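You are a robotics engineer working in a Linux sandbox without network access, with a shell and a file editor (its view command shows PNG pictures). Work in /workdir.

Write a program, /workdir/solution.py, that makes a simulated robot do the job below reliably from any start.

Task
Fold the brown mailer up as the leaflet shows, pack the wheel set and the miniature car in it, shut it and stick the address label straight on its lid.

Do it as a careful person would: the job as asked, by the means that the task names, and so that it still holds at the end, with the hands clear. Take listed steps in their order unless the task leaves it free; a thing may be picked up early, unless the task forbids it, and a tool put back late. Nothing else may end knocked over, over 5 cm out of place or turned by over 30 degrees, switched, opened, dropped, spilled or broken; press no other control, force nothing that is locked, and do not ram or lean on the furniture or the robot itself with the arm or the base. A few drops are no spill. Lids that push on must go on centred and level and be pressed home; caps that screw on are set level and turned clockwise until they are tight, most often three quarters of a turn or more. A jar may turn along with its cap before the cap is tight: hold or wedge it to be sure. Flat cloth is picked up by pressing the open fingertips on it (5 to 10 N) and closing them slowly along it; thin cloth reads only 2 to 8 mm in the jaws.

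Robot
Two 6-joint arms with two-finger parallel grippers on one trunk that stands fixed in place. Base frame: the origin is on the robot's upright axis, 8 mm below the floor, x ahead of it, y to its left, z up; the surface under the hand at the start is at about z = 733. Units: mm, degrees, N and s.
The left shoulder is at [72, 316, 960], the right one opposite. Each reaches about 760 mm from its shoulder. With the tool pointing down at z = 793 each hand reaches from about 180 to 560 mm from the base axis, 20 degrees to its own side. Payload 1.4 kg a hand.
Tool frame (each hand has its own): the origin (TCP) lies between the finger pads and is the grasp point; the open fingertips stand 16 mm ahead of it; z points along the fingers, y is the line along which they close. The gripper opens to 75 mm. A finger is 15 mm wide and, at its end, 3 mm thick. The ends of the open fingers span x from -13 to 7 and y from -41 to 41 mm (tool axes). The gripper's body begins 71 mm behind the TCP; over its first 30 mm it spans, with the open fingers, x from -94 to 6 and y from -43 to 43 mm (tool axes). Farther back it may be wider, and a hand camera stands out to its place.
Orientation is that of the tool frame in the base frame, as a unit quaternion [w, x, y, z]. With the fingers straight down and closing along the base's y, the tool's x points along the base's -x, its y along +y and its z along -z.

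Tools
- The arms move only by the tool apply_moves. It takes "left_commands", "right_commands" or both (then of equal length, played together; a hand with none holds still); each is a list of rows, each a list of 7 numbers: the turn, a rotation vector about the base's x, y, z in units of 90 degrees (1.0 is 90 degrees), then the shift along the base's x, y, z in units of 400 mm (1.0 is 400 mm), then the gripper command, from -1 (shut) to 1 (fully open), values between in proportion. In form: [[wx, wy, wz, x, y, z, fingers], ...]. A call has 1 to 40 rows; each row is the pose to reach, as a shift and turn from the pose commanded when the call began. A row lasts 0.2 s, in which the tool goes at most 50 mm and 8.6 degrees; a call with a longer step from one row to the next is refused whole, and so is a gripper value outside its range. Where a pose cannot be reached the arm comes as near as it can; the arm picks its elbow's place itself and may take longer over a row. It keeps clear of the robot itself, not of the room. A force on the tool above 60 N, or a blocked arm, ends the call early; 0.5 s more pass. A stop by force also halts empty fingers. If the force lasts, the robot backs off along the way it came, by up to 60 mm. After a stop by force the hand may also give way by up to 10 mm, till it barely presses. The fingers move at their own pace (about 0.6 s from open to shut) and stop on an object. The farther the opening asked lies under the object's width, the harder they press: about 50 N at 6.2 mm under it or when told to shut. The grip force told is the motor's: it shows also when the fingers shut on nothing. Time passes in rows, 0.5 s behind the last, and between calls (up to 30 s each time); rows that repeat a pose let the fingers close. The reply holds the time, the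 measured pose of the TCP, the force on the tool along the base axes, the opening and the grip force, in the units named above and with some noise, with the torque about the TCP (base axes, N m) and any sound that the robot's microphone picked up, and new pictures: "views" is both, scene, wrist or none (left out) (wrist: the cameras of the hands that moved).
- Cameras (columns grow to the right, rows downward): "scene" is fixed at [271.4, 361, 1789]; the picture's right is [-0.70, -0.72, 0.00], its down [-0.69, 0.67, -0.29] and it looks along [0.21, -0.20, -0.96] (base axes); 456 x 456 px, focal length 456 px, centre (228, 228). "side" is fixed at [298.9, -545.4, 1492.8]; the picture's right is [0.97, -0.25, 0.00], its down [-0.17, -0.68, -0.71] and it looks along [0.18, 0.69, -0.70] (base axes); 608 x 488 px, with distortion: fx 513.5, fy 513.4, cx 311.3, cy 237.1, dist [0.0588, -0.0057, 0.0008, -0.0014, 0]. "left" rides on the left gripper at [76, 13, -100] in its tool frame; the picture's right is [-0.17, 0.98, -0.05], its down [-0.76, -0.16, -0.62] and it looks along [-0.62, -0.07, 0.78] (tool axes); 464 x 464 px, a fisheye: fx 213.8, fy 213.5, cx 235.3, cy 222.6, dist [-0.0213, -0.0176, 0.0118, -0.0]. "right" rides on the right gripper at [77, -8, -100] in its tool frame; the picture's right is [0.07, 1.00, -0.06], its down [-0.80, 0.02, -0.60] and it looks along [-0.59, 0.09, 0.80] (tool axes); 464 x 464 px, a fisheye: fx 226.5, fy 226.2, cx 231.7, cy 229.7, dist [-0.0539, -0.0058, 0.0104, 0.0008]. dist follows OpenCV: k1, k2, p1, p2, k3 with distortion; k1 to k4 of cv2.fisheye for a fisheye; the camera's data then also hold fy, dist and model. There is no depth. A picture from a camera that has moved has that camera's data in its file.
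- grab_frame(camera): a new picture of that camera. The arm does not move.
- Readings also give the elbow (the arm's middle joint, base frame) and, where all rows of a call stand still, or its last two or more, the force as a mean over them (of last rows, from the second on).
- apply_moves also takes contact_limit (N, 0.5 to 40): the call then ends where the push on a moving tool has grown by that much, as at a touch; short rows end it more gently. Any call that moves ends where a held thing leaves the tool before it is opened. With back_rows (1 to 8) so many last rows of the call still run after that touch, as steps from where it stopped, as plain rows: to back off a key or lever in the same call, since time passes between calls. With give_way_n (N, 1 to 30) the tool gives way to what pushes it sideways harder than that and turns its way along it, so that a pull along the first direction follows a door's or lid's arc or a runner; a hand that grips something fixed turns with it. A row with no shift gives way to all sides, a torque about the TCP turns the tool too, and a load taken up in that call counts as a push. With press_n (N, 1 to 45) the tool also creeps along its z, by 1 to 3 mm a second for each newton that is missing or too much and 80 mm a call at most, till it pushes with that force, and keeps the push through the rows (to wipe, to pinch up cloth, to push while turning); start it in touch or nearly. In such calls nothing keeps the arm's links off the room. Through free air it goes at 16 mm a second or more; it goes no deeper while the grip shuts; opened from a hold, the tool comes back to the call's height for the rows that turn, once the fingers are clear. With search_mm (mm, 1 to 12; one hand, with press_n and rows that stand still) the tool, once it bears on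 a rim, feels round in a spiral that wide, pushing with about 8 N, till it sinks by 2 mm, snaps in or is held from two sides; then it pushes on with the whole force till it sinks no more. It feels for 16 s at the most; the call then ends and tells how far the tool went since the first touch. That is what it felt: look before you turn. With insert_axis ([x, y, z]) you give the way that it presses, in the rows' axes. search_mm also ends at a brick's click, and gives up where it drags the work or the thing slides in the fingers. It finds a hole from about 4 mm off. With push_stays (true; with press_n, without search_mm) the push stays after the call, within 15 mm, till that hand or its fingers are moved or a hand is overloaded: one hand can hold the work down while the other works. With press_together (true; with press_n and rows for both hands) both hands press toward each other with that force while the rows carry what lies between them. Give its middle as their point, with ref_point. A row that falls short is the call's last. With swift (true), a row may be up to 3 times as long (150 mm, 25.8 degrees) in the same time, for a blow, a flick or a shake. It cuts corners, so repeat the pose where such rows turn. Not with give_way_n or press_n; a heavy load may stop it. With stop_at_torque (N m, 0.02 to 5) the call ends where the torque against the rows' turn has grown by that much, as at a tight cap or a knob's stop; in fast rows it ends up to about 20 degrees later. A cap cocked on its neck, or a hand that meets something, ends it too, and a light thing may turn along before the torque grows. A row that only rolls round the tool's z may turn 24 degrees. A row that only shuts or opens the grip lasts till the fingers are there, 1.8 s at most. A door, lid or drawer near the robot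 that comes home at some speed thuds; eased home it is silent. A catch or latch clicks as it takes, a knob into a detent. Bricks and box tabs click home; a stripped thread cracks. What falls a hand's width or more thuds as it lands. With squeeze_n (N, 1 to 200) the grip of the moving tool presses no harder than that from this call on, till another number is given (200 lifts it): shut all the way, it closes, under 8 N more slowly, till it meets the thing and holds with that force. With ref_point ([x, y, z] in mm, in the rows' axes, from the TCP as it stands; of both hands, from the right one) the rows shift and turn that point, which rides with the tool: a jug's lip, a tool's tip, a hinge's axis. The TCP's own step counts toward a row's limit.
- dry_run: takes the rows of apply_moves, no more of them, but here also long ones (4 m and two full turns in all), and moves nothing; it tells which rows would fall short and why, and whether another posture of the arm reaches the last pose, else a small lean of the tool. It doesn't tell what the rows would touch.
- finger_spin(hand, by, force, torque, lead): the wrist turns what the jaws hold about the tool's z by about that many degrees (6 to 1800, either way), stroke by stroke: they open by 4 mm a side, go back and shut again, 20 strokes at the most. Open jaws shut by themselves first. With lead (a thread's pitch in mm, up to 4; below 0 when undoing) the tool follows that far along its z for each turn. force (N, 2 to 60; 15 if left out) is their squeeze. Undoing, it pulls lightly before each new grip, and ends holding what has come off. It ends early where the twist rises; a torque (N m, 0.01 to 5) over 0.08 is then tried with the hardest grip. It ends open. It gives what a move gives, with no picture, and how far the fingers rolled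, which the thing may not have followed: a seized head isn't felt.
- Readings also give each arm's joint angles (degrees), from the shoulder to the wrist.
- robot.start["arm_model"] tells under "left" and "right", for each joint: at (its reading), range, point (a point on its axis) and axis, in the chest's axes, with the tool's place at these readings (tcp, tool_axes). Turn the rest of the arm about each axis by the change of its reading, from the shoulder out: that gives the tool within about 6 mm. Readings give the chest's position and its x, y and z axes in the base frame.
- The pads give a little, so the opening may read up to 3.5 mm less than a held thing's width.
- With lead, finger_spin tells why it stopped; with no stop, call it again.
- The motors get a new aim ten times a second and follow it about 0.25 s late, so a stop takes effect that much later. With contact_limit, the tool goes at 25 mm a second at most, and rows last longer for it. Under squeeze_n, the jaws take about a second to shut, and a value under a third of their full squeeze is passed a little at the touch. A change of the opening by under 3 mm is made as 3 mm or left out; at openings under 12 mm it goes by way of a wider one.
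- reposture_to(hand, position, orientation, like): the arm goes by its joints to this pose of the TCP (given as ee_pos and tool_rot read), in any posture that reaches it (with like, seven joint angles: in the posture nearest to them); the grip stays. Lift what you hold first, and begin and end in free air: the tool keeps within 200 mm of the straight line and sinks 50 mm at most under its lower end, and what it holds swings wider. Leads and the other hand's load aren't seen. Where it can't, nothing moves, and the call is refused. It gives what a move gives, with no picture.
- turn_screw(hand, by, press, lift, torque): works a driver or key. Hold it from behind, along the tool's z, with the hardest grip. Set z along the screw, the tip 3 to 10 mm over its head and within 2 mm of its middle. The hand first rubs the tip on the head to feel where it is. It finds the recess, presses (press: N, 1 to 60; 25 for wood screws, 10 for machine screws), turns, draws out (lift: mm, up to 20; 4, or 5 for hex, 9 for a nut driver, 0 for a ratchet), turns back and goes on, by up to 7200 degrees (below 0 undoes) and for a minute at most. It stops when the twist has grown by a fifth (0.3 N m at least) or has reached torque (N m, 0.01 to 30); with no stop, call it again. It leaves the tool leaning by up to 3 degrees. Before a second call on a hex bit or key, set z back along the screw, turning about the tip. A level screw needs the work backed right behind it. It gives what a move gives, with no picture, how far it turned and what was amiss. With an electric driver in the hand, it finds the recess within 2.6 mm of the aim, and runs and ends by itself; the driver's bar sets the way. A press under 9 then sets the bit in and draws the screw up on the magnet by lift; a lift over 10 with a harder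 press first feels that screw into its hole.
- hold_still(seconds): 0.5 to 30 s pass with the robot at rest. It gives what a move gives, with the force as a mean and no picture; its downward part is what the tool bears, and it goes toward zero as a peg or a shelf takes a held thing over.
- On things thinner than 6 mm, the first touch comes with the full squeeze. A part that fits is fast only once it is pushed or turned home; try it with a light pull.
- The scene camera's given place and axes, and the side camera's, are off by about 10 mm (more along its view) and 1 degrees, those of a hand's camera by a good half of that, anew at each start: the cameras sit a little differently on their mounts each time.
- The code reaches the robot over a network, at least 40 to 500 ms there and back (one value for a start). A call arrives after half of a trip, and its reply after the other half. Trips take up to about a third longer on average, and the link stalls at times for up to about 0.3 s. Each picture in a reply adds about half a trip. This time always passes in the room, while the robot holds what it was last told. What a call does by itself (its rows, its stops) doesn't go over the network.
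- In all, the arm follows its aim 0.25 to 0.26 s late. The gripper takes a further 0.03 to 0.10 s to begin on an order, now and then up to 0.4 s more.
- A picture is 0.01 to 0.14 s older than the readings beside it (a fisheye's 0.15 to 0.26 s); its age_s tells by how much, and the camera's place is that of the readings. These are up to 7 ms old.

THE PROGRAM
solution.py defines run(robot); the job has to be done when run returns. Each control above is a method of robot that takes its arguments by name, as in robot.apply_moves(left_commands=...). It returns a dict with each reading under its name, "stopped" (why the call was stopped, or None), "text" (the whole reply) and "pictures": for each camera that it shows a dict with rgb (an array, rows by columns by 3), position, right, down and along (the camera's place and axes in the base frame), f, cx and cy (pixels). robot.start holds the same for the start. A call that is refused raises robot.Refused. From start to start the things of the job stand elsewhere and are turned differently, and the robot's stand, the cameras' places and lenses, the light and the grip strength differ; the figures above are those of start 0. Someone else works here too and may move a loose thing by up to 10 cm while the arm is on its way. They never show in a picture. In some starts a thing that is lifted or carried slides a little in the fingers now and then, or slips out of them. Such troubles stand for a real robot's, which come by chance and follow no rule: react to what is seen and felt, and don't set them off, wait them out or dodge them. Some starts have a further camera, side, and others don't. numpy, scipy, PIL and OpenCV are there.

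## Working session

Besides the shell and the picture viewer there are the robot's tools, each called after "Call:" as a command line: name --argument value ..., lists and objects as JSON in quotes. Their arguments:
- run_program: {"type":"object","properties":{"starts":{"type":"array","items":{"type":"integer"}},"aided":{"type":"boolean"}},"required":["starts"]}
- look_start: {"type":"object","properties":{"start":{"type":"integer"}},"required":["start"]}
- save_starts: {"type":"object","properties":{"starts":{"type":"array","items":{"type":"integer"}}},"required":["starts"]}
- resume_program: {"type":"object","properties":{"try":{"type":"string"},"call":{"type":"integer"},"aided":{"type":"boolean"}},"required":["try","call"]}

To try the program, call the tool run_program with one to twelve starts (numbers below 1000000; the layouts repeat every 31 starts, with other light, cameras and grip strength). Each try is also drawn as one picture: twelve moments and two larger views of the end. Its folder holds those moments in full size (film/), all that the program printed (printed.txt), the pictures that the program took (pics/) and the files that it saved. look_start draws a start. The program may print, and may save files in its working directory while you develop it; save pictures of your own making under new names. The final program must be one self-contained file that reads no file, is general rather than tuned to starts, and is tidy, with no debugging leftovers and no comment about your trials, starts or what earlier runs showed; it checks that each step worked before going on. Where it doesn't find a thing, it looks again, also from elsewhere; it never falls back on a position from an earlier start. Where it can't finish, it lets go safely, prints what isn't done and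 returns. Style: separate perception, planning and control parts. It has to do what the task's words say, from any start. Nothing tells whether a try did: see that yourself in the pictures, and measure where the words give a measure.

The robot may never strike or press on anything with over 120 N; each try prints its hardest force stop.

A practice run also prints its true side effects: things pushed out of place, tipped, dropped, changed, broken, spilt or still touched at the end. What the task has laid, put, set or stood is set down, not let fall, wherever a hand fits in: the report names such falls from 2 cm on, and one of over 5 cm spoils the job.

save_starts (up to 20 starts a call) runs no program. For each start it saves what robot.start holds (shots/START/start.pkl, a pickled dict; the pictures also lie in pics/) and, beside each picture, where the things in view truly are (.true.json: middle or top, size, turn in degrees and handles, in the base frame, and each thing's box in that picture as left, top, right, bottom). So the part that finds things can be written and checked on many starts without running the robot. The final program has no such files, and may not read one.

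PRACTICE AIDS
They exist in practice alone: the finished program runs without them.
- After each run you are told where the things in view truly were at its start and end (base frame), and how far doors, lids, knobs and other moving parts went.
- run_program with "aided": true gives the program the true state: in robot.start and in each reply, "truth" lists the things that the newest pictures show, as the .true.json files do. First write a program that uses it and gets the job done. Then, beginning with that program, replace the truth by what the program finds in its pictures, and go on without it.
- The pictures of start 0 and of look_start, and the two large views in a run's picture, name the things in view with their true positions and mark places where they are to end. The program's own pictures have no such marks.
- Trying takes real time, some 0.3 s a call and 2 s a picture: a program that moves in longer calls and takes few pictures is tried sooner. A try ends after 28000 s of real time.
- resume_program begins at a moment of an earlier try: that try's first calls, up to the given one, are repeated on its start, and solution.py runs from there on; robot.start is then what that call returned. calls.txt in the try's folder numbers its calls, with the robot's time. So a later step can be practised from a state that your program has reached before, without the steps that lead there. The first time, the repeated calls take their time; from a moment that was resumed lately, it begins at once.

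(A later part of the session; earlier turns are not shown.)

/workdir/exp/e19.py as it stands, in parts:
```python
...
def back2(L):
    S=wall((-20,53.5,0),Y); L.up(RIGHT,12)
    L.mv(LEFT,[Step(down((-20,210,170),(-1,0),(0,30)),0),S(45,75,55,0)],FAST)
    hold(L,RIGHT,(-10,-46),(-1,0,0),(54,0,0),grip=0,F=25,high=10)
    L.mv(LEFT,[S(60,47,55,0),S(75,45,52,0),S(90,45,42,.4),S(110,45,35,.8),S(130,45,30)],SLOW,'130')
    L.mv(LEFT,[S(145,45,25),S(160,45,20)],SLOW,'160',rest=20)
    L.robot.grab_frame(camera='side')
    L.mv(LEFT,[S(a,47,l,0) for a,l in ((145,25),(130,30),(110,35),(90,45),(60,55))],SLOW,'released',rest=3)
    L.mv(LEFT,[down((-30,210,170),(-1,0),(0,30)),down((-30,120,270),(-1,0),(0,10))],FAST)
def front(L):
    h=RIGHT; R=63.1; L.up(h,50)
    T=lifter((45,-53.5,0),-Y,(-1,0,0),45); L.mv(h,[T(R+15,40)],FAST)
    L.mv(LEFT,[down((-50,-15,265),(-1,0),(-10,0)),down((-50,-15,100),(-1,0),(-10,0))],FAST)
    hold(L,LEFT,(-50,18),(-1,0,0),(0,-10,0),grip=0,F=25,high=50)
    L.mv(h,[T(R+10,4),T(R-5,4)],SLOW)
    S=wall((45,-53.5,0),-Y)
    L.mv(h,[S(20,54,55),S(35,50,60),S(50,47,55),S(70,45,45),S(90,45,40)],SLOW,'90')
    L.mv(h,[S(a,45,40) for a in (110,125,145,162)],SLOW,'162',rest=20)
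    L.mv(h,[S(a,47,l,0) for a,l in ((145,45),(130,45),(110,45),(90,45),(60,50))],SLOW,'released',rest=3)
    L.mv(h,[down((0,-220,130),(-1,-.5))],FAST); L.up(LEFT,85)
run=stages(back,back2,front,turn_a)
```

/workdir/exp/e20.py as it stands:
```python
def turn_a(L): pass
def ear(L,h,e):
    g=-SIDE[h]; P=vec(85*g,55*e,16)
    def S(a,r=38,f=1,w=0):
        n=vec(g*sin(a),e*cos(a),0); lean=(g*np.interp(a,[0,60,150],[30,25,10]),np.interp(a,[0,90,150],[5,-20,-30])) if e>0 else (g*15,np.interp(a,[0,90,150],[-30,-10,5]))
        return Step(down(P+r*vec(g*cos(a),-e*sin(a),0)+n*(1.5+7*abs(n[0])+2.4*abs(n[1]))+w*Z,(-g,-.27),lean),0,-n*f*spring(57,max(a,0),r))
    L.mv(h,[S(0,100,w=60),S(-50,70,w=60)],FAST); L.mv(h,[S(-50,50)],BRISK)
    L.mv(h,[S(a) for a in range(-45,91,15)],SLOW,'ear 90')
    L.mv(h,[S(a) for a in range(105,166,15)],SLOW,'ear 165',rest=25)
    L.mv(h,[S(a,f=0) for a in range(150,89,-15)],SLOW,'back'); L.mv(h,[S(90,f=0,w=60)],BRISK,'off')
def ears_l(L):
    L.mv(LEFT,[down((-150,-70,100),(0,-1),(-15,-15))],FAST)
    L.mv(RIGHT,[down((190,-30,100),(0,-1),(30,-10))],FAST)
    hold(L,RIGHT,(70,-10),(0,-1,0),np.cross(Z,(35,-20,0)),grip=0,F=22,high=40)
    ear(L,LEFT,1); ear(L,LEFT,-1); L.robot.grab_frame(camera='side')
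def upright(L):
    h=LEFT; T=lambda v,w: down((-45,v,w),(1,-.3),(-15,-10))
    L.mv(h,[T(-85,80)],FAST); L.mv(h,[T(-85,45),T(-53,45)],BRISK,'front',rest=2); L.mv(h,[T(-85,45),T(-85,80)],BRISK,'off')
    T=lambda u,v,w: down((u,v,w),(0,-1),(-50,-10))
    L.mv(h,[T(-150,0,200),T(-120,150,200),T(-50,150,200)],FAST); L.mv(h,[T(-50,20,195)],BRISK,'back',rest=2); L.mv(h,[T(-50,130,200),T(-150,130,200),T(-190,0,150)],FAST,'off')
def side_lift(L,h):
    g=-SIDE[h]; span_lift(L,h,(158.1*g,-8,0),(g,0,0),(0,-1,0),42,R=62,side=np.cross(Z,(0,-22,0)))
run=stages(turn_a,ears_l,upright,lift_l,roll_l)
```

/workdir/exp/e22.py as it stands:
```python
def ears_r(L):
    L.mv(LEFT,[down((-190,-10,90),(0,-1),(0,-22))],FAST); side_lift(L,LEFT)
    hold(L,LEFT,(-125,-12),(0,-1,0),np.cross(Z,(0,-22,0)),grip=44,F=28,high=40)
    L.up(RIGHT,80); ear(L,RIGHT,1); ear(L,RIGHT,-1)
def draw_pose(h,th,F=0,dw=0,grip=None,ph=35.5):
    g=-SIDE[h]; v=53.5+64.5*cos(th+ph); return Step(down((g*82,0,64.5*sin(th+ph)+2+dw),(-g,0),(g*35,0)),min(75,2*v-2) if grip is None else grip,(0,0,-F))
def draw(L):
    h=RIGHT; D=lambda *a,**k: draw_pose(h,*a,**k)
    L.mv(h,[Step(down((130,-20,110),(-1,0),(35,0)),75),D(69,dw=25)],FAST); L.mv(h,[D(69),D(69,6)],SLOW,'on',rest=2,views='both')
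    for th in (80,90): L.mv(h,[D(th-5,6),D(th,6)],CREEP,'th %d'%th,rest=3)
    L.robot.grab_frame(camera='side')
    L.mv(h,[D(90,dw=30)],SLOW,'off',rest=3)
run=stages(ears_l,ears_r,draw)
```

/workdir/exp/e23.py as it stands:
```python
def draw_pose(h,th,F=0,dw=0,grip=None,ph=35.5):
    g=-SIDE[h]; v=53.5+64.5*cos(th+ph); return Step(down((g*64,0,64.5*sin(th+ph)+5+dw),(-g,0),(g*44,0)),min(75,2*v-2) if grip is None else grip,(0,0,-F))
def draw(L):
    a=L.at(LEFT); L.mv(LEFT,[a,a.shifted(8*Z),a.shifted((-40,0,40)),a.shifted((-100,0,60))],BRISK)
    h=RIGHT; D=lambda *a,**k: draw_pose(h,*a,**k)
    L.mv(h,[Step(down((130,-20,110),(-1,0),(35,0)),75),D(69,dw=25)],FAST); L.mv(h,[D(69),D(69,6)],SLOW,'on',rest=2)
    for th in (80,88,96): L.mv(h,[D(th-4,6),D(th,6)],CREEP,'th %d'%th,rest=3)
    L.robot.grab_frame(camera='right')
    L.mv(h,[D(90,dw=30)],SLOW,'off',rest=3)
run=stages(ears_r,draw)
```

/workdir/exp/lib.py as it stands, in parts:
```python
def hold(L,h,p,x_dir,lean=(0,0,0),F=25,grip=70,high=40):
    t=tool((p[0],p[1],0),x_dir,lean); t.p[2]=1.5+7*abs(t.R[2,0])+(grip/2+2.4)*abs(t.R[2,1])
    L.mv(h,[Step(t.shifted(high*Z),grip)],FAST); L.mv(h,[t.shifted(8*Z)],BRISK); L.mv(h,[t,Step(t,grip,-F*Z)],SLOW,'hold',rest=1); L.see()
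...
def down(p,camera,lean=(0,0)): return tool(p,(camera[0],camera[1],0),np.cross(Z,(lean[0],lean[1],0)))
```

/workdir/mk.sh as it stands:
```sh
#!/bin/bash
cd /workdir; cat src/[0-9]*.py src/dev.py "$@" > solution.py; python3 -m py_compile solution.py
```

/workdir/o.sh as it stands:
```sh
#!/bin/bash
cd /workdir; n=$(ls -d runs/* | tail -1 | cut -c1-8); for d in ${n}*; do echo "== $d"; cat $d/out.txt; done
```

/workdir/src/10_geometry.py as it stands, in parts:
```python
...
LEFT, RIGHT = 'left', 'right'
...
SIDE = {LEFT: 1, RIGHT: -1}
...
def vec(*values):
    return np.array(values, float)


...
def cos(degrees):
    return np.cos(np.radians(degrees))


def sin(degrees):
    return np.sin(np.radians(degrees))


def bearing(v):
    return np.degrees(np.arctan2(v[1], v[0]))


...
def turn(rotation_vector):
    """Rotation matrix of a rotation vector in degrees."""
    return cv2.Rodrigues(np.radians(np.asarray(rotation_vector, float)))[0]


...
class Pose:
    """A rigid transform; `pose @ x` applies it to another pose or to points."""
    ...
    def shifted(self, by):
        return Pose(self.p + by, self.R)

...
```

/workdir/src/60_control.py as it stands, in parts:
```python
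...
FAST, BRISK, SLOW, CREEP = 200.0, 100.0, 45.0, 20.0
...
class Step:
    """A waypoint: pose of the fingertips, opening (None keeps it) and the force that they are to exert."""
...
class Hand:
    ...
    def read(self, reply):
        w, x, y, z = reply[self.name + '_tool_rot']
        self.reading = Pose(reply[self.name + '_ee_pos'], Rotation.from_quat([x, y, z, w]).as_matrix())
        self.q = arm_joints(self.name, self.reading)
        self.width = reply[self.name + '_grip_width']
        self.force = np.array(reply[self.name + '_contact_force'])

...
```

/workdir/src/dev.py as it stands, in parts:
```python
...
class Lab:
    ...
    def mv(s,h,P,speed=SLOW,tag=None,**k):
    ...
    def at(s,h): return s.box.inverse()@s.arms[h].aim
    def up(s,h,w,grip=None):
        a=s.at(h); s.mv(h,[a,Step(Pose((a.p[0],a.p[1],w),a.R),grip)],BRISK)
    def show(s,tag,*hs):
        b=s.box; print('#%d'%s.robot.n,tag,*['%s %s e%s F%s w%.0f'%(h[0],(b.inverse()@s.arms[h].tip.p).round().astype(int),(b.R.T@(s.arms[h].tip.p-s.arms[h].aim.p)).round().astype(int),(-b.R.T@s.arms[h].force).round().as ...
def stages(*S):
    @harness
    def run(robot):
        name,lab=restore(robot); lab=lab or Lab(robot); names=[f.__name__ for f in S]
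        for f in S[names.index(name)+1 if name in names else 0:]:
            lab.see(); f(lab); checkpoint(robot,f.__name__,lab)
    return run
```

Call:
resume_program --try "039_start8" --call 101 --aided true

```text
start 8: the program ran to its end; ended at 286 s after 8 calls; force stops 0; side effects: none; picture: runs/040_start8/film.png
truly, at the start (base frame, mm): brown mailer middle [442.0, -12.0, 719.0], turned -100.0 degrees; wheel set middle [705.0, 207.0, 727.0], turned -59.0 degrees; brown mailer inside top [446.0, -13.0, 721.0], turned -100.0 degrees; miniature car middle [430.0, 376.0, 728.0], turned 141.0 degrees; address label middle [439.0, -373.0, 793.0], turned -86.0 degrees; brown mailer left front ear middle [378.0, 109.0, 719.0], turned to -0.0 degrees (shut 90.0, open 0.0); brown mailer right front ear middle [341.0, -105.0, 719.0], turned to -0.0 degrees (shut 90.0, open 0.0); brown mailer left inner wall middle [474.0, 174.0, 719.0], turned to 0.0 degrees (shut 90.0, open 0.0); brown mailer left wall top middle [469.0, 140.0, 719.0], turned to 0.0 degrees (shut 90.0, open 0.0); brown mailer left outer wall middle [463.0, 106.0, 719.0], turned to -0.0 degrees (shut 90.0, open 0.0); brown mailer right wall top middle [416.0, -165.0, 719.0], turned to 0.0 degrees (shut 90.0, open 0.0); brown mailer right outer wall middle [422.0, -131.0, 719.0], turned to -0.0 degrees (shut 90.0, open 0.0); brown mailer right inner wall middle [410.0, -199.0, 719.0], turned to 0.0 degrees (shut 90.0, open 0.0); brown mailer front wall middle [359.0, 2.0, 719.0], turned to 0.0 degrees (shut 90.0, open 0.0); brown mailer right back ear middle [506.0, -134.0, 719.0], turned to 0.0 degrees (shut 90.0, open 0.0); brown mailer left back ear middle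 [543.0, 80.0, 719.0], turned to 0.0 degrees (shut 90.0, open 0.0)
truly, at the end (base frame, mm): brown mailer middle [417.0, -4.0, 719.0], turned -89.0 degrees; wheel set middle [705.0, 207.0, 727.0], turned -59.0 degrees; brown mailer inside top [421.0, -4.0, 721.0], turned -89.0 degrees; miniature car middle [430.0, 376.0, 728.0], turned 141.0 degrees; address label middle [439.0, -373.0, 793.0], turned -86.0 degrees; brown mailer right front ear middle [382.0, -85.0, 753.0], turned to 100.9 degrees (shut 90.0, open 0.0); brown mailer right back ear middle [453.0, -85.0, 753.0], turned to 96.8 degrees (shut 90.0, open 0.0); brown mailer right lid wing middle [490.0, -103.0, 833.0], turned to -0.1 degrees (shut 90.0, open 0.0); brown mailer left inner wall middle [414.0, 184.0, 727.0], turned to 13.4 degrees (shut 90.0, open 0.0); brown mailer lid middle [489.0, -3.0, 833.0], turned to -0.4 degrees (shut 90.0, open 0.0); brown mailer left wall top middle [415.0, 151.0, 720.0], turned to 0.4 degrees (shut 90.0, open 0.0); brown mailer right outer wall middle [419.0, -124.0, 720.0], turned to 0.0 degrees (shut 90.0, open 0.0); brown mailer back wall middle [475.0, -3.0, 751.0], turned to 81.1 degrees (shut 90.0, open 0.0); brown mailer front wall middle [358.0, -5.0, 750.0], turned to 80.1 degrees (shut 90.0, open 0.0); brown mailer right wall top middle [419.0, -159.0, 720.0], turned to 0.1 degrees (shut 90.0, open 0.0); brown mailer left outer wall middle [415.0, 116.0, 719.0], turned to 0.0 degrees (shut 90.0, open 0.0)
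truly, parts that move: brown mailer left front ear turns from 90 (shut) to 0 (open) degrees: -0 at the start, -0 to 108.5 on the way, 105.4 at the end; brown mailer right front ear turns from 90 (shut) to 0 (open) degrees: -0 at the start, -0.9 to 172 on the way, 100.9 at the end; brown mailer left inner wall turns from 90 (shut) to 0 (open) degrees: 0 at the start, 0 to 40.4 on the way, 13.4 at the end; brown mailer left wall top turns from 90 (shut) to 0 (open) degrees: 0 at the start, -0.2 to 0.5 on the way, 0.4 at the end; brown mailer left outer wall turns from 90 (shut) to 0 (open) degrees: -0 at the start, -0.1 to 0.6 on the way, 0 at the end; brown mailer right wall top turns from 90 (shut) to 0 (open) degrees: 0 at the start, 0 to 0.1 on the way, 0.1 at the end; brown mailer right outer wall turns from 90 (shut) to 0 (open) degrees: -0 at the start, -0 to -0 on the way, 0 at the end; brown mailer right inner wall turns from 90 (shut) to 0 (open) degrees: 0 at the start, 0 to 0 on the way, -0 at the end
```

```bash
cd /workdir && ./o.sh; ls runs/040_start8/pics
```

```text
== runs/040_start8
resumed ears_r 039_start8 0.00
#104 on r [65 -1 64] e[ 1 -1 -3] F[-1  2 -7] w75 box [417, -4, 719] -89 t0 B=67 F=74 lI=13 rbe=96 rfe=101
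#105 th 80 r [65 -1 61] e[ 1 -1 -3] F[ 0  0 -7] w49 box [417, -4, 719] -89 t0 B=76 F=82 lI=13 rbe=97 rfe=102
#106 th 88 r [64 -1 57] e[ 0 -1 -1] F[ 0  1 -7] w34 box [417, -4, 719] -89 t0 B=81 F=84 lI=13 rbe=98 rfe=104
#107 th 96 r [63 -1 53] e[-1 -1  0] F[ 1  0 -8] w19 box [417, -4, 719] -89 t0 B=84 F=86 lI=13 rbe=100 rfe=106
#109 off r [63  0 85] e[-1  0 -2] F[-1 -2  1] w30 box [417, -4, 719] -89 t0 B=81 F=80 lI=13 rbe=97 rfe=101
== checkpoint draw call 109 t=286
149_right.json
149_right.png
```

```bash
cd /workdir && python3 - <<'E'
import cv2
a=cv2.imread('runs/040_start8/pics/149_right.png')[0:330,90:420]
cv2.imwrite('v/a.png',cv2.resize(cv2.convertScaleAbs(a,alpha=1.6),None,fx=2.6,fy=2.6,interpolation=cv2.INTER_CUBIC))
E
```

```text
(no output)
```

View /workdir/v/a.png

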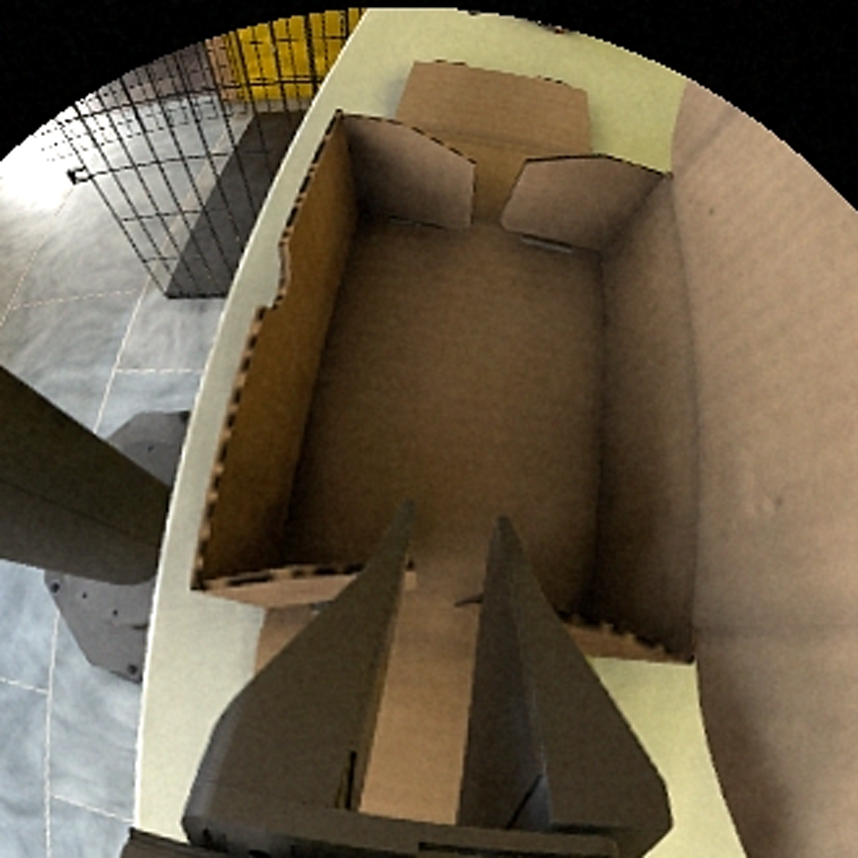

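```bash
cd /workdir && cat > exp/e24.py <<'E'
def roll_tools(h):
    g=-SIDE[h]; tilt=turn(np.cross(Z,(0,-20,0)))
    def S(s,w,lean,grip=0,f=(0,0)):
        Rl=turn(np.cross(Z,(g*lean,0,0))); return Step(Pose(vec(g*(88.3+s),-8,w)+Rl@vec(g,0,0)*grip/2,Rl@tilt@down(Z,(0,-1)).R),grip,(g*f[0],0,f[1]))
    def AB(a,b,f=(0,0)): d=vec(*b)-a; return S(*a,-bearing(d),min(75,np.hypot(*d)),f)
    def Q(lean,gap,F=0): t=S(2-gap*cos(lean),20+gap*sin(lean),lean,gap,(0,-F)); t.grip=0; return t
    return S,AB,Q
def to_v(L,h):
    S,AB,Q=roll_tools(h)
    L.mv(h,[S(145,45,30)],FAST); L.mv(h,[S(140,4,30),S(124,4,30)],SLOW,'under'); L.mv(h,[S(114,12,38),S(106,24,50)],SLOW,'up1')
    L.mv(h,[S(*x,f=(-x[1]/150,x[0]/150)) for x in ((98,42,62),(80,68,70),(50,90,68),(12,103,60))],SLOW,'up')
    P=[]
    for p in range(15,106,15):
        r=np.interp(p,[0,90,180],[40,36,42]); c=vec(np.interp(p,[0,90,135],[4,2,-2]),np.interp(p,[0,90,135],[68,66,68]))
        P.append(AB(c+r*vec(-sin(p),cos(p)),(np.interp(p,[15,45,135],[25,8,4]),np.interp(p,[15,90,135],[50,30,15])),(-2*cos(p),-2*sin(p))))
    P.append(AB((-34,48),(3,20),(1,-2)))
    L.mv(h,P,SLOW,'V',rest=1)
def first_v(L):
    a=L.at(LEFT); L.mv(LEFT,[a,a.shifted(8*Z),a.shifted((-10,0,40)),a.shifted((-100,0,60))],BRISK)
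    L.mv(RIGHT,[down((60,-8,90),(0,-1),(15,-20))],FAST); hold(L,RIGHT,(25,-8),(0,-1,0),np.cross(Z,(12,-20,0)),grip=0,F=20,high=70)
    to_v(L,LEFT)
def draw(L):
    h=RIGHT; D=lambda *a,**k: draw_pose(h,*a,**k); L.up(h,90); L.show('free',LEFT)
    L.mv(h,[Step(down((130,-20,110),(-1,0),(35,0)),75),D(69,dw=25)],FAST); L.mv(h,[D(69),D(69,14)],SLOW,'on',rest=2)
    for th in (80,88,94): L.mv(h,[D(th-4,16),D(th,16)],CREEP,'th %d'%th,rest=3)
def finish(L,h):
    S,AB,Q=roll_tools(h)
    L.mv(h,[AB((-28,38),(3,18),(2,-2))],SLOW,'V2')
    L.arms[h].step.grip=0
    for lean in (30,15,0,-12): L.mv(h,[Q(l,9.7+48*max(0,sin(l))) for l in (lean+7,lean)],SLOW,'lean %d'%lean,rest=1,squeeze_n=15)
    L.mv(h,[Q(-12,9.7,15)],SLOW,'shut',rest=10,squeeze_n=200)
    L.mv(h,[S(-23.3,20,0,40)],SLOW,'open',rest=5)
def finish_l(L): finish(L,LEFT)
run=stages(ears_r,first_v,draw,finish_l)
E
./mk.sh exp/lib.py exp/e17.py exp/e20.py exp/e22.py exp/e23.py exp/e24.py
```

```text
(no output)
```

Call:
resume_program --try "039_start8" --call 101 --aided true

```text
start 8: the program ran to its end; ended at 324 s after 23 calls; force stops 0; side effects: swap box left inner is still touched; swap box right front ear is still touched; picture: runs/041_start8/film.png
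truly, at the start (base frame, mm): brown mailer middle [442.0, -12.0, 719.0], turned -100.0 degrees; wheel set middle [705.0, 207.0, 727.0], turned -59.0 degrees; brown mailer inside top [446.0, -13.0, 721.0], turned -100.0 degrees; miniature car middle [430.0, 376.0, 728.0], turned 141.0 degrees; address label middle [439.0, -373.0, 793.0], turned -86.0 degrees; brown mailer left front ear middle [378.0, 109.0, 719.0], turned to -0.0 degrees (shut 90.0, open 0.0); brown mailer right front ear middle [341.0, -105.0, 719.0], turned to -0.0 degrees (shut 90.0, open 0.0); brown mailer left inner wall middle [474.0, 174.0, 719.0], turned to 0.0 degrees (shut 90.0, open 0.0); brown mailer left wall top middle [469.0, 140.0, 719.0], turned to 0.0 degrees (shut 90.0, open 0.0); brown mailer left outer wall middle [463.0, 106.0, 719.0], turned to -0.0 degrees (shut 90.0, open 0.0); brown mailer right wall top middle [416.0, -165.0, 719.0], turned to 0.0 degrees (shut 90.0, open 0.0); brown mailer right outer wall middle [422.0, -131.0, 719.0], turned to -0.0 degrees (shut 90.0, open 0.0); brown mailer right inner wall middle [410.0, -199.0, 719.0], turned to 0.0 degrees (shut 90.0, open 0.0); brown mailer front wall middle [359.0, 2.0, 719.0], turned to 0.0 degrees (shut 90.0, open 0.0); brown mailer right back ear middle [506.0, -134.0, 719.0], turned to 0.0 degrees (shut 90.0, open 0.0); brown mailer left back ear middle [543.0, 80.0, 719.0], turned to 0.0 degrees (shut 90.0, open 0.0)
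truly, at the end (base frame, mm): brown mailer middle [417.0, -4.0, 719.0], turned -89.0 degrees; wheel set middle [705.0, 207.0, 727.0], turned -59.0 degrees; brown mailer inside top [421.0, -4.0, 721.0], turned -89.0 degrees; miniature car middle [430.0, 376.0, 728.0], turned 141.0 degrees; address label middle [439.0, -373.0, 793.0], turned -86.0 degrees; brown mailer left inner wall middle [416.0, 64.0, 762.0], turned to 114.4 degrees (shut 90.0, open 0.0); brown mailer left outer wall middle [416.0, 85.0, 751.0], turned to 89.5 degrees (shut 90.0, open 0.0); brown mailer left front ear middle [387.0, 80.0, 749.0], turned to 92.3 degrees (shut 90.0, open 0.0); brown mailer left wall top middle [416.0, 83.0, 786.0], turned to 32.9 degrees (shut 90.0, open 0.0); brown mailer right front ear middle [388.0, -82.0, 749.0], turned to 108.6 degrees (shut 90.0, open 0.0); brown mailer left back ear middle [456.0, 82.0, 755.0], turned to 89.3 degrees (shut 90.0, open 0.0); brown mailer right back ear middle [458.0, -86.0, 755.0], turned to 96.0 degrees (shut 90.0, open 0.0); brown mailer front wall middle [364.0, -5.0, 751.0], turned to 91.5 degrees (shut 90.0, open 0.0); brown mailer right outer wall middle [419.0, -124.0, 720.0], turned to 0.0 degrees (shut 90.0, open 0.0); brown mailer back wall middle [480.0, -3.0, 750.0], turned to 72.9 degrees (shut 90.0, open 0.0); brown mailer right lid wing middle [506.0, -103.0, 829.0], turned to -0.1 degrees (shut 90.0, open 0.0)
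truly, parts that move: brown mailer left front ear turns from 90 (shut) to 0 (open) degrees: -0 at the start, -0 to 107.1 on the way, 92.3 at the end; brown mailer right front ear turns from 90 (shut) to 0 (open) degrees: -0 at the start, -0 to 108.6 on the way, 108.6 at the end; brown mailer left inner wall turns from 90 (shut) to 0 (open) degrees: 0 at the start, 0 to 126.9 on the way, 114.4 at the end; brown mailer left wall top turns from 90 (shut) to 0 (open) degrees: 0 at the start, -0.4 to 42.6 on the way, 32.9 at the end; brown mailer left outer wall turns from 90 (shut) to 0 (open) degrees: -0 at the start, -0 to 94.7 on the way, 89.5 at the end; brown mailer right wall top turns from 90 (shut) to 0 (open) degrees: 0 at the start, 0 to 0.1 on the way, 0.1 at the end; brown mailer right outer wall turns from 90 (shut) to 0 (open) degrees: -0 at the start, -0 to -0 on the way, 0 at the end; brown mailer right inner wall turns from 90 (shut) to 0 (open) degrees: 0 at the start, 0 to 0 on the way, -0 at the end
```

```bash
cd /workdir && ./o.sh
```

```text
== runs/041_start8
resumed ears_r 039_start8 0.00
#106 hold r [26 -9  5] e[ 1 -1  1] F[  0   0 -24] w0 box [417, -4, 719] -89 t0 B=66 F=74 lbe=96 lfe=101 lI=13 rbe=95 rfe=101
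#108 under l [-217   -8    3] e[-5  0 -1] F[ 2  1 -1] w0 box [417, -4, 719] -89 t0 B=66 F=74 lbe=96 lfe=101 lI=13 rbe=95 rfe=101
#109 up1 l [-201   -6   20] e[-7  2 -4] F[ 2 -1  0] w0 box [417, -4, 719] -89 t0 B=66 F=74 lbe=96 lfe=101 lO=1 lT=6 lI=27 rbe=95 rfe=101
#110 up l [-101   -7  104] e[0 1 1] F[ 1 -2  2] w0 box [417, -4, 719] -89 t0 B=66 F=74 lbe=96 lfe=101 lO=72 lT=8 lI=29 rbe=95 rfe=101
#111 V l [-75  -7  37] e[-2  1  3] F[ 0  1 -4] w46 box [417, -4, 719] -89 t0 B=66 F=74 lbe=101 lfe=107 lO=95 lT=13 lI=112 rbe=95 rfe=101
== checkpoint first_v call 111 t=295
#112 free l [-75  -7  37] e[-2  1  3] F[ 0  1 -3] w46 box [417, -4, 719] -89 t0 B=66 F=74 lbe=101 lfe=107 lO=95 lT=13 lI=112 rbe=95 rfe=101
#114 on r [65 -1 65] e[ 1 -1 -2] F[  0   3 -16] w75 box [417, -4, 719] -89 t0 F=74 lbe=100 lfe=104 lO=94 lT=12 lI=115 rbe=96 rfe=101
#115 th 80 r [ 65 -10  63] e[  1 -10  -1] F[  0   1 -19] w49 box [417, -4, 719] -89 t0 F=76 lbe=101 lfe=105 lO=94 lT=12 lI=115 rbe=96 rfe=103
#116 th 88 r [ 62 -15  62] e[ -2 -15   4] F[  0   2 -19] w34 box [417, -4, 719] -89 t0 F=78 lbe=100 lfe=105 lO=93 lT=12 lI=114 rbe=96 rfe=108
#117 th 94 r [62 -6 57] e[-2 -6  3] F[  0   1 -19] w23 box [417, -4, 719] -89 t0 B=72 F=92 lbe=95 lfe=101 lO=91 lT=11 lI=115 rbe=96 rfe=108
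== checkpoint draw call 117 t=310
#118 V2 l [-75  -5  33] e[0 3 5] F[ 0  1 -4] w37 box [417, -4, 719] -89 t0 B=72 F=92 lbe=92 lfe=104 lO=91 lT=12 lI=124 rbe=96 rfe=108
#119 lean 30 l [-76  -6  34] e[0 2 5] F[ 4  4 -4] w31 box [417, -4, 719] -89 t0 B=72 F=92 lbe=90 lfe=100 lO=90 lT=14 lI=127 rbe=96 rfe=108
#120 lean 15 l [-76  -6  34] e[ 3  2 11] F[  3   2 -10] w27 box [417, -4, 719] -89 t0 B=72 F=92 lbe=90 lfe=97 lO=90 lT=22 lI=124 rbe=96 rfe=108
#121 lean 0 l [-78  -5  35] e[ 8  3 15] F[ 1  3 -6] w25 box [417, -4, 719] -89 t0 B=72 F=92 lbe=89 lfe=96 lO=90 lT=32 lI=118 rbe=96 rfe=108
#122 lean -12 l [-80  -6  35] e[ 6  2 16] F[ 5  1 -5] w26 box [417, -4, 720] -89 t0 B=72 F=92 lbe=90 lfe=95 lO=90 lT=37 lI=118 rbe=96 rfe=108
#123 shut l [-82  -5  36] e[ 4  3 17] F[  4   3 -25] w18 box [417, -4, 719] -89 t0 B=73 F=92 lbe=90 lfe=92 lO=90 lT=43 lI=124 rbe=96 rfe=108
#124 open l [-74  -5  22] e[11  3  2] F[-3 -1  0] w40 box [417, -4, 719] -89 t0 B=73 F=92 lbe=89 lfe=92 lO=90 lT=33 lI=114 rbe=96 rfe=109
== checkpoint finish_l call 124 t=324
```

```bash
cd /workdir && cat > exp/e25.py <<'E'
def roll_l(L): pass
def test(L):
    h=LEFT; S,AB,Q=roll_tools(h)
    L.mv(h,[AB((-28,38),(3,18))],SLOW,'V2'); L.arms[h].step.grip=0
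    L.mv(h,[Q(l,9.7+30*max(0,sin(l))) for l in (30,25)],SLOW,'25',rest=3,squeeze_n=200)
    for l in (12,0,-12): L.mv(h,[Q(l,9.7,10)],SLOW,'lean %d'%l,rest=2)
    L.mv(h,[Q(0,9.7,35)],SLOW,'press',rest=8)
    L.mv(h,[S(-23.3,20,0,40)],SLOW,'open',rest=3); L.mv(h,[S(-23.3,85,0,40),S(-15,90,0,0)],BRISK)
    t=down((-72,-5,70),(1,0),(-44,0)); L.mv(h,[t.shifted(15*Z)],BRISK); L.mv(h,[t,Step(t,0,(3,0,-20))],SLOW,'top 20',rest=4); L.mv(h,[Step(t,0,(3,0,-45))],SLOW,'top 45',rest=15)
    L.mv(h,[t,t.shifted(15*Z)],SLOW,'off',views='wrist')
run=stages(roll_l,test)
E
./mk.sh exp/lib.py exp/e17.py exp/e20.py exp/e22.py exp/e23.py exp/e24.py exp/e25.py
```

```text
(no output)
```

Call:
resume_program --try "038_start8" --call 104 --aided true

```text
start 8: the program ran to its end; ended at 296 s after 12 calls; force stops 0; side effects: swap box is still touched; swap box left inner is still touched; picture: runs/042_start8/film.png
truly, at the start (base frame, mm): brown mailer middle [442.0, -12.0, 719.0], turned -100.0 degrees; wheel set middle [705.0, 207.0, 727.0], turned -59.0 degrees; brown mailer inside top [446.0, -13.0, 721.0], turned -100.0 degrees; miniature car middle [430.0, 376.0, 728.0], turned 141.0 degrees; address label middle [439.0, -373.0, 793.0], turned -86.0 degrees; brown mailer left front ear middle [378.0, 109.0, 719.0], turned to -0.0 degrees (shut 90.0, open 0.0); brown mailer right front ear middle [341.0, -105.0, 719.0], turned to -0.0 degrees (shut 90.0, open 0.0); brown mailer left inner wall middle [474.0, 174.0, 719.0], turned to 0.0 degrees (shut 90.0, open 0.0); brown mailer left wall top middle [469.0, 140.0, 719.0], turned to 0.0 degrees (shut 90.0, open 0.0); brown mailer left outer wall middle [463.0, 106.0, 719.0], turned to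 -0.0 degrees (shut 90.0, open 0.0); brown mailer right wall top middle [416.0, -165.0, 719.0], turned to 0.0 degrees (shut 90.0, open 0.0); brown mailer right outer wall middle [422.0, -131.0, 719.0], turned to -0.0 degrees (shut 90.0, open 0.0); brown mailer right inner wall middle [410.0, -199.0, 719.0], turned to 0.0 degrees (shut 90.0, open 0.0); brown mailer front wall middle [359.0, 2.0, 719.0], turned to 0.0 degrees (shut 90.0, open 0.0); brown mailer right back ear middle [506.0, -134.0, 719.0], turned to 0.0 degrees (shut 90.0, open 0.0); brown mailer left back ear middle [543.0, 80.0, 719.0], turned to 0.0 degrees (shut 90.0, open 0.0)
truly, at the end (base frame, mm): brown mailer middle [417.0, -4.0, 719.0], turned -89.0 degrees; wheel set middle [705.0, 207.0, 727.0], turned -59.0 degrees; brown mailer inside top [421.0, -4.0, 721.0], turned -89.0 degrees; miniature car middle [430.0, 376.0, 728.0], turned 141.0 degrees; address label middle [439.0, -373.0, 793.0], turned -86.0 degrees; brown mailer left inner wall middle [414.0, 109.0, 775.0], turned to 86.6 degrees (shut 90.0, open 0.0); brown mailer right outer wall middle [419.0, -124.0, 720.0], turned to 0.2 degrees (shut 90.0, open 0.0); brown mailer right front ear middle [360.0, -113.0, 749.0], turned to -0.9 degrees (shut 90.0, open 0.0); brown mailer left front ear middle [380.0, 76.0, 753.0], turned to 100.7 degrees (shut 90.0, open 0.0); brown mailer left back ear middle [449.0, 88.0, 752.0], turned to 75.2 degrees (shut 90.0, open 0.0); brown mailer left wall top middle [414.0, 137.0, 760.0], turned to 35.3 degrees (shut 90.0, open 0.0); brown mailer left outer wall middle [414.0, 110.0, 738.0], turned to 36.1 degrees (shut 90.0, open 0.0); brown mailer right wall top middle [420.0, -158.0, 720.0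], turned to 0.1 degrees (shut 90.0, open 0.0); brown mailer left lid wing middle [481.0, 98.0, 834.0], turned to 0.4 degrees (shut 90.0, open 0.0); brown mailer right back ear middle [477.0, -111.0, 749.0], turned to -1.1 degrees (shut 90.0, open 0.0); brown mailer front wall middle [358.0, -5.0, 750.0], turned to 81.4 degrees (shut 90.0, open 0.0)
truly, parts that move: brown mailer left front ear turns from 90 (shut) to 0 (open) degrees: -0 at the start, -0 to 103 on the way, 100.7 at the end; brown mailer right front ear turns from 90 (shut) to 0 (open) degrees: -0 at the start, -0.9 to -0 on the way, -0.9 at the end; brown mailer left inner wall turns from 90 (shut) to 0 (open) degrees: 0 at the start, 0 to 133.3 on the way, 86.6 at the end; brown mailer left wall top turns from 90 (shut) to 0 (open) degrees: 0 at the start, -2.2 to 60.6 on the way, 35.3 at the end; brown mailer left outer wall turns from 90 (shut) to 0 (open) degrees: -0 at the start, -0 to 91.2 on the way, 36.1 at the end; brown mailer right wall top turns from 90 (shut) to 0 (open) degrees: 0 at the start, 0 to 0.1 on the way, 0.1 at the end; brown mailer right outer wall turns from 90 (shut) to 0 (open) degrees: -0 at the start, -0 to 0.2 on the way, 0.2 at the end; brown mailer right inner wall turns from 90 (shut) to 0 (open) degrees: 0 at the start, 0 to 0 on the way, -0 at the end
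```

```bash
cd /workdir && ./o.sh
```

```text
== runs/042_start8
resumed roll_l 038_start8 0.30
#105 V2 l [-76  -6  29] e[0 2 1] F[ 0 -1  0] w37 box [417, -4, 719] -89 t0 B=80 F=81 lbe=89 lfe=90 lO=88 lT=35 lI=106 rbe=-1
#106 25 l [-81  -5  29] e[-1  3  4] F[-3 -1 -7] w22 box [417, -4, 719] -89 t0 F=81 lbe=90 lfe=90 lO=90 lT=34 lI=126 rbe=-1
#107 lean 12 l [-83  -3  28] e[2 5 7] F[ -6   0 -15] w13 box [417, -4, 719] -89 t0 F=82 lbe=90 lfe=90 lO=90 lT=49 lI=124 rbe=-1
#108 lean 0 l [-84  -5  27] e[1 3 7] F[  1   2 -14] w8 box [417, -4, 719] -89 t0 F=82 lbe=90 lfe=90 lO=90 lT=58 lI=122 rbe=-1
#109 lean -12 l [-86  -6  26] e[-1  2  7] F[  9   4 -16] w12 box [417, -4, 719] -89 t0 B=80 F=82 lbe=90 lfe=90 lO=90 lT=61 lI=119 rbe=-1
#110 press l [-85  -9  22] e[ 1 -1  2] F[ -1  -2 -38] w8 box [417, -4, 719] -89 t0 B=80 F=82 lbe=90 lfe=90 lO=90 lT=59 lI=120 rbe=-1
#111 open l [-88 -12  16] e[-3 -4 -4] F[ 1 -1  0] w40 box [417, -4, 719] -89 t0 B=80 F=81 lbe=90 lfe=90 lO=90 lT=50 lI=116 rbe=-1
#114 top 20 l [-66  -6  71] e[ 6 -1  1] F[ -1  -1 -19] w0 box [417, -4, 719] -89 t0 F=81 lbe=100 lfe=97 lO=54 lT=34 lI=85 rbe=-1
#115 STOPPED stopped in row 7 (left hand): the arm was blocked (hand on something outside); the commanded pose is now the measured one
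#115 ['stops so far: 1', 'stopped in row 7 (left hand): the arm was blocked (hand on something outside); the commanded pose is now the measured one']
#115 top 45 l [-52  -2  91] e[0 0 0] F[ 1  1 -2] w0 box [417, -4, 719] -89 t0 F=82 lbe=100 lfe=103 lO=54 lT=31 lI=81 rbe=-1
#116 ['stops so far: 1']
#116 off l [-75  -6  70] e[ -3  -1 -15] F[-1 -1 -1] w0 box [417, -4, 719] -89 t0 F=81 lbe=75 lfe=101 lO=36 lT=35 lI=87 rbe=-1
== checkpoint test call 116 t=296
```

```bash
cd /workdir
python3 - <<'E'
s=open('/workdir/exp/e19.py').read()
s=s.replace("L.mv(LEFT,[S(145,45,25),S(160,45,20)],SLOW,'160',rest=20)","L.mv(LEFT,[S(140,45,25),Step(S(151,47,20).pose,0,(0,-7,-16))],SLOW,'151',rest=25)")
s=s.replace("L.mv(h,[S(a,45,40) for a in (110,125,145,162)],SLOW,'162',rest=20)","L.mv(h,[S(a,45,40) for a in (110,125,140)]+[Step(S(151,47,35).pose,0,(0,7,-16))],SLOW,'151',rest=25)")
s=s.replace("run=stages(back,back2,front,turn_a)","")
e=open('/workdir/exp/e16.py').read(); t=e[e.index('def turn_a'):e.index('def ear(')]
s+=t+'''
def ears_l(L):
    L.mv(LEFT,[down((-150,-70,100),(0,-1),(-15,-15)),down((-190,-10,90),(0,-1),(0,-22))],FAST); side_lift(L,LEFT); L.mv(LEFT,[down((-190,-30,90),(0,-1),(-15,-15))],FAST)
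    L.mv(RIGHT,[down((190,-30,100),(0,-1),(10,-22))],FAST)
    hold(L,RIGHT,(150,-15),(0,-1,0),np.cross(Z,(0,-22,0)),grip=40,F=28,high=40)
    ear(L,LEFT,1); ear(L,LEFT,-1)
def draw(L):
    h=LEFT; D=lambda *a,**k: draw_pose(h,*a,**k)
    L.mv(h,[Step(down((-130,-20,110),(1,0),(-35,0)),60),D(79,dw=25)],FAST); L.mv(h,[D(79),D(79,8)],SLOW,'on',rest=2)
    for th in (88,96): L.mv(h,[D(th-4,8),D(th,8)],CREEP,'th %d'%th,rest=3)
    L.mv(h,[D(96),D(96,dw=30)],SLOW,'off',rest=3)
def first_v(L):
    L.up(RIGHT,90); L.mv(LEFT,[down((-200,-20,100),(0,-1),(-30,-20))],FAST)
    hold(L,RIGHT,(45,-15),(0,-1,0),np.cross(Z,(20,-24,0)),grip=0,F=20,high=80)
    to_v(L,LEFT)
run=stages(back,back2,front,turn_a,ears_l,draw,first_v,finish_l)
'''
open('/workdir/exp/e26.py','w').write(s)
E
./mk.sh exp/lib.py exp/e17.py exp/e20.py exp/e22.py exp/e23.py exp/e24.py exp/e26.py
```

```text
(no output)
```

Call:
resume_program --try "027_start8" --call 32 --aided true

```text
start 8: the program ran to its end; ended at 273 s after 76 calls; force stops 0; side effects: swap box is still touched; swap box left inner is still touched; picture: runs/043_start8/film.png
truly, at the start (base frame, mm): brown mailer middle [442.0, -12.0, 719.0], turned -100.0 degrees; wheel set middle [705.0, 207.0, 727.0], turned -59.0 degrees; brown mailer inside top [446.0, -13.0, 721.0], turned -100.0 degrees; miniature car middle [430.0, 376.0, 728.0], turned 141.0 degrees; address label middle [439.0, -373.0, 793.0], turned -86.0 degrees; brown mailer left front ear middle [378.0, 109.0, 719.0], turned to -0.0 degrees (shut 90.0, open 0.0); brown mailer right front ear middle [341.0, -105.0, 719.0], turned to -0.0 degrees (shut 90.0, open 0.0); brown mailer left inner wall middle [474.0, 174.0, 719.0], turned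 to 0.0 degrees (shut 90.0, open 0.0); brown mailer left wall top middle [469.0, 140.0, 719.0], turned to 0.0 degrees (shut 90.0, open 0.0); brown mailer left outer wall middle [463.0, 106.0, 719.0], turned to -0.0 degrees (shut 90.0, open 0.0); brown mailer right wall top middle [416.0, -165.0, 719.0], turned to 0.0 degrees (shut 90.0, open 0.0); brown mailer right outer wall middle [422.0, -131.0, 719.0], turned to -0.0 degrees (shut 90.0, open 0.0); brown mailer right inner wall middle [410.0, -199.0, 719.0], turned to 0.0 degrees (shut 90.0, open 0.0); brown mailer front wall middle [359.0, 2.0, 719.0], turned to 0.0 degrees (shut 90.0, open 0.0); brown mailer right back ear middle [506.0, -134.0, 719.0], turned to 0.0 degrees (shut 90.0, open 0.0); brown mailer left back ear middle [543.0, 80.0, 719.0], turned to 0.0 degrees (shut 90.0, open 0.0)
truly, at the end (base frame, mm): brown mailer middle [416.0, -6.0, 719.0], turned -88.0 degrees; wheel set middle [705.0, 207.0, 727.0], turned -59.0 degrees; brown mailer inside top [420.0, -6.0, 721.0], turned -88.0 degrees; miniature car middle [430.0, 376.0, 728.0], turned 141.0 degrees; address label middle [439.0, -373.0, 793.0], turned -86.0 degrees; brown mailer left front ear middle [382.0, 78.0, 751.0], turned to 89.5 degrees (shut 90.0, open 0.0); brown mailer left inner wall middle [413.0, 65.0, 760.0], turned to 115.1 degrees (shut 90.0, open 0.0); brown mailer left outer wall middle [413.0, 83.0, 751.0], turned to 88.7 degrees (shut 90.0, open 0.0); brown mailer left wall top middle [413.0, 81.0, 785.0], turned to 39.8 degrees (shut 90.0, open 0.0); brown mailer left back ear middle [445.0, 80.0, 751.0], turned to 89.3 degrees (shut 90.0, open 0.0); brown mailer front wall middle [361.0, -8.0, 751.0], turned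 to 87.5 degrees (shut 90.0, open 0.0); brown mailer right front ear middle [351.0, -113.0, 749.0], turned to -32.6 degrees (shut 90.0, open 0.0); brown mailer right outer wall middle [419.0, -126.0, 720.0], turned to 0.0 degrees (shut 90.0, open 0.0); brown mailer back wall middle [472.0, -5.0, 751.0], turned to 85.6 degrees (shut 90.0, open 0.0); brown mailer right back ear middle [483.0, -111.0, 749.0], turned to -21.1 degrees (shut 90.0, open 0.0); brown mailer right wall top middle [420.0, -161.0, 720.0], turned to 0.1 degrees (shut 90.0, open 0.0)
truly, parts that move: brown mailer left front ear turns from 90 (shut) to 0 (open) degrees: -0 at the start, -65.4 to 171.9 on the way, 89.5 at the end; brown mailer right front ear turns from 90 (shut) to 0 (open) degrees: -0 at the start, -65.4 to -0 on the way, -32.6 at the end; brown mailer left inner wall turns from 90 (shut) to 0 (open) degrees: 0 at the start, 0 to 140.1 on the way, 115.1 at the end; brown mailer left wall top turns from 90 (shut) to 0 (open) degrees: 0 at the start, -0.4 to 57.1 on the way, 39.8 at the end; brown mailer left outer wall turns from 90 (shut) to 0 (open) degrees: -0 at the start, -0.5 to 90.7 on the way, 88.7 at the end; brown mailer right wall top turns from 90 (shut) to 0 (open) degrees: 0 at the start, 0 to 0.2 on the way, 0.1 at the end; brown mailer right outer wall turns from 90 (shut) to 0 (open) degrees: -0 at the start, -0 to 0.1 on the way, 0 at the end; brown mailer right inner wall turns from 90 (shut) to 0 (open) degrees: 0 at the start, -0.1 to 0 on the way, -0.1 at the end
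```

```bash
cd /workdir && ./o.sh | sed 's/box \[41[5-9], -4, 719\] -89 t0//; s/box \[394, -3, 719\] -1 t0//'
```

```text
== runs/043_start8
resumed back 027_start8 0.30
#37 hold r [ -9 -47   4] e[ 1 -1  0] F[  2   1 -28] w0  B=75 F=16 lid=1 flap=-14
#38 130 l [-21  25  35] e[-1 -2 -1] F[ 1 -1 -1] w0  B=130 F=16 flap=-14
#39 151 l [-21  14  23] e[-1 -1 -2] F[  0  -6 -13] w0  B=151 F=16 lid=-3 flap=-15 lbe=-45 rbe=-45
#41 released l [-21  81  39] e[-1  1  0] F[1 0 0] w0  B=88 F=16 lbe=-21 rbe=-21
== checkpoint back2 call 42 t=110
#48 hold l [-53  20   1] e[-3  2 -1] F[ -1  -1 -27] w0  B=83 F=16 lbe=-21 rbe=-21
#50 90 r [ 46 -63  42] e[ 1 -6 -3] F[ 2  4 -1] w0  B=83 F=82 lbe=-21
#51 151 r [ 47 -15  19] e[ 2 -1 -6] F[ -2   4 -13] w0  B=83 F=158 lbe=-21 lfe=-65 rbe=-21 rfe=-65
#52 released r [ 45 -80  39] e[0 0 0] F[ 0  1 -1] w0  B=83 F=89 lbe=-21 lfe=-33 rfe=-33
== checkpoint front call 54 t=142
#57 pinch l [-31 -57  32] e[-1  1  2] F[-1  2 -1] w2 box [394, -4, 720] 0 t0 B=82 F=82 lbe=-21 lfe=-33 rfe=-33
#58 turned l [-24 -62  33] e[ 6 -4  3] F[-2  0 -4] w2 box [416, -7, 720] -88 t0 B=80 F=83 lbe=-21 lfe=-33 rfe=-33
#60 off l [-29 -58  87] e[ 1  0 -3] F[0 1 1] w35 box [416, -7, 719] -88 t0 B=80 F=83 flap=-15 lbe=-21 lfe=-33 rfe=-33
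== checkpoint turn_a call 60 t=155
#65 shut l [-189  -12    1] e[-4 -4 -2] F[  2   0 -12] w67 box [416, -6, 720] -88 t0 B=80 F=83 lbe=-21 lfe=-33
#66 rolled l [-181  -14   22] e[-3 -6 -3] F[  5   1 -31] w63 box [416, -6, 720] -88 t0 B=80 F=83 lbe=-21 lfe=-33 lI=42
#69 off l [-195   -7   55] e[-1  1 -1] F[0 0 1] w75 box [416, -6, 720] -88 t0 B=80 F=83 lbe=-21 lfe=-33 lI=14
#74 hold r [152 -20   1] e[ 2 -5 -3] F[ -1   0 -30] w40 box [416, -6, 720] -88 t0 lfe=-33 lI=14 rbe=-21 rfe=-33
#77 ear 90 l [-93  17  16] e[0 0 0] F[ 1 -3  1] w0 box [416, -6, 720] -88 t0 lbe=88 lfe=-33 lI=14 rbe=-21 rfe=-33
#78 ear 165 l [-48  49  24] e[ 2 10  8] F[1 2 0] w0 box [416, -6, 720] -88 t0 B=74 F=83 lbe=166 rbe=-21 rfe=-33
#79 back l [-94  18  18] e[0 1 2] F[ 1  3 -2] w0 box [416, -6, 720] -88 t0 lbe=97 lfe=-33 lI=14 rbe=-21 rfe=-33
#80 off l [-94  18  75] e[-1  1 -1] F[ 0 -1  2] w0 box [416, -6, 720] -88 t0 lbe=97 lfe=-33 lI=14 rbe=-21 rfe=-33
#83 ear 90 l [-94 -23  14] e[-1 -6 -2] F[2 3 1] w0 box [416, -6, 720] -88 t0 F=92 lbe=97 lfe=86 lI=14 rbe=-21 rfe=-33
#84 ear 165 l [-51 -46  14] e[-1 -7 -2] F[-1 -2  0] w0 box [416, -6, 720] -88 t0 B=74 F=79 lbe=97 lfe=172 rbe=-21 rfe=-33
#85 back l [-93 -18  14] e[ 0 -1 -2] F[-1 -1  1] w0 box [416, -6, 720] -88 t0 F=79 lbe=97 lfe=101 lI=14 rbe=-21 rfe=-33
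#86 off l [-93 -16  74] e[ 0  1 -2] F[0 0 3] w0 box [416, -6, 720] -88 t0 F=79 lbe=97 lfe=101 rbe=-21 rfe=-33
== checkpoint ears_l call 86 t=224
#88 on l [-65   0  61] e[-1  0 -3] F[-1 -1 -8] w52 box [416, -6, 720] -88 t0 F=80 lbe=97 lfe=101 rbe=-21 rfe=-33
#89 th 88 l [-65   0  57] e[-1  0 -2] F[ 0  0 -8] w34 box [416, -6, 719] -88 t0 B=80 F=86 lbe=98 lfe=101 rbe=-21 rfe=-33
#90 th 96 l [-65   1  52] e[-1  1 -1] F[ 0  0 -9] w19 box [416, -6, 719] -88 t0 B=85 F=90 lbe=99 lfe=103 rbe=-21 rfe=-33
#91 off l [-63   0  84] e[1 0 0] F[1 0 1] w19 box [416, -6, 720] -88 t0 F=89 lbe=97 lfe=101 rbe=-21 rfe=-33
== checkpoint draw call 91 t=234
#96 hold r [ 45 -17   5] e[ 0 -2  0] F[ -2   3 -25] w0 box [416, -6, 719] -88 t0 B=85 F=88 lfe=101 lI=14 rbe=-21 rfe=-33
#98 under l [-217   -8    3] e[-5  0 -1] F[1 1 0] w0 box [416, -6, 719] -88 t0 B=85 F=88 lfe=101 lI=14 rbe=-21 rfe=-33
#99 up1 l [-199   -6   22] e[-5  2 -2] F[ 3  0 -2] w0 box [416, -6, 719] -88 t0 B=85 F=88 lbe=97 lfe=101 lO=1 lT=6 lI=29 rbe=-21 rfe=-33
#100 up l [-99  -7 104] e[1 1 1] F[1 1 0] w0 box [416, -6, 719] -88 t0 B=85 F=88 lbe=97 lfe=101 lO=72 lT=8 lI=30 rbe=-21 rfe=-33
#101 V l [-76  -7  33] e[-4  1 -1] F[ 1  0 -2] w47 box [416, -6, 719] -88 t0 B=85 F=88 lbe=97 lfe=101 lO=91 lT=12 lI=118 rbe=-21 rfe=-33
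== checkpoint first_v call 101 t=259
#102 V2 l [-76  -5  31] e[0 3 3] F[ 0  1 -3] w37 box [416, -6, 719] -88 t0 B=85 F=88 lbe=96 lfe=97 lO=90 lT=10 lI=128 rbe=-21 rfe=-33
#103 lean 30 l [-78  -6  30] e[-2  2  2] F[ 0 -1 -2] w26 box [416, -6, 719] -88 t0 B=85 F=87 lbe=90 lfe=90 lO=90 lT=10 lI=140 rbe=-21 rfe=-33
#104 lean 15 l [-79  -5  30] e[1 3 7] F[ 4  1 -2] w20 box [416, -6, 719] -88 t0 B=85 F=87 lbe=90 lfe=90 lO=90 lT=21 lI=136 rbe=-21 rfe=-33
#105 lean 0 l [-81  -5  30] e[ 5  3 10] F[ 0  2 -2] w17 box [416, -6, 719] -88 t0 B=85 F=87 lbe=90 lfe=90 lO=90 lT=32 lI=131 rbe=-21 rfe=-33
#106 lean -12 l [-85  -6  29] e[ 0  2 10] F[ 4  1 -3] w17 box [416, -6, 719] -88 t0 B=86 F=88 lbe=90 lfe=90 lO=90 lT=45 lI=127 rbe=-21 rfe=-33
#107 shut l [-86  -5  29] e[ 0  3 10] F[  6   2 -20] w13 box [416, -6, 719] -88 t0 B=86 F=88 lbe=90 lfe=90 lO=90 lT=57 lI=122 rbe=-21 rfe=-33
#108 open l [-81 -11  20] e[ 4 -3  0] F[-2  0  0] w40 box [416, -6, 719] -88 t0 B=86 F=88 lbe=89 lfe=90 lO=89 lT=40 lI=115 rbe=-21 rfe=-33
== checkpoint finish_l call 108 t=273
```

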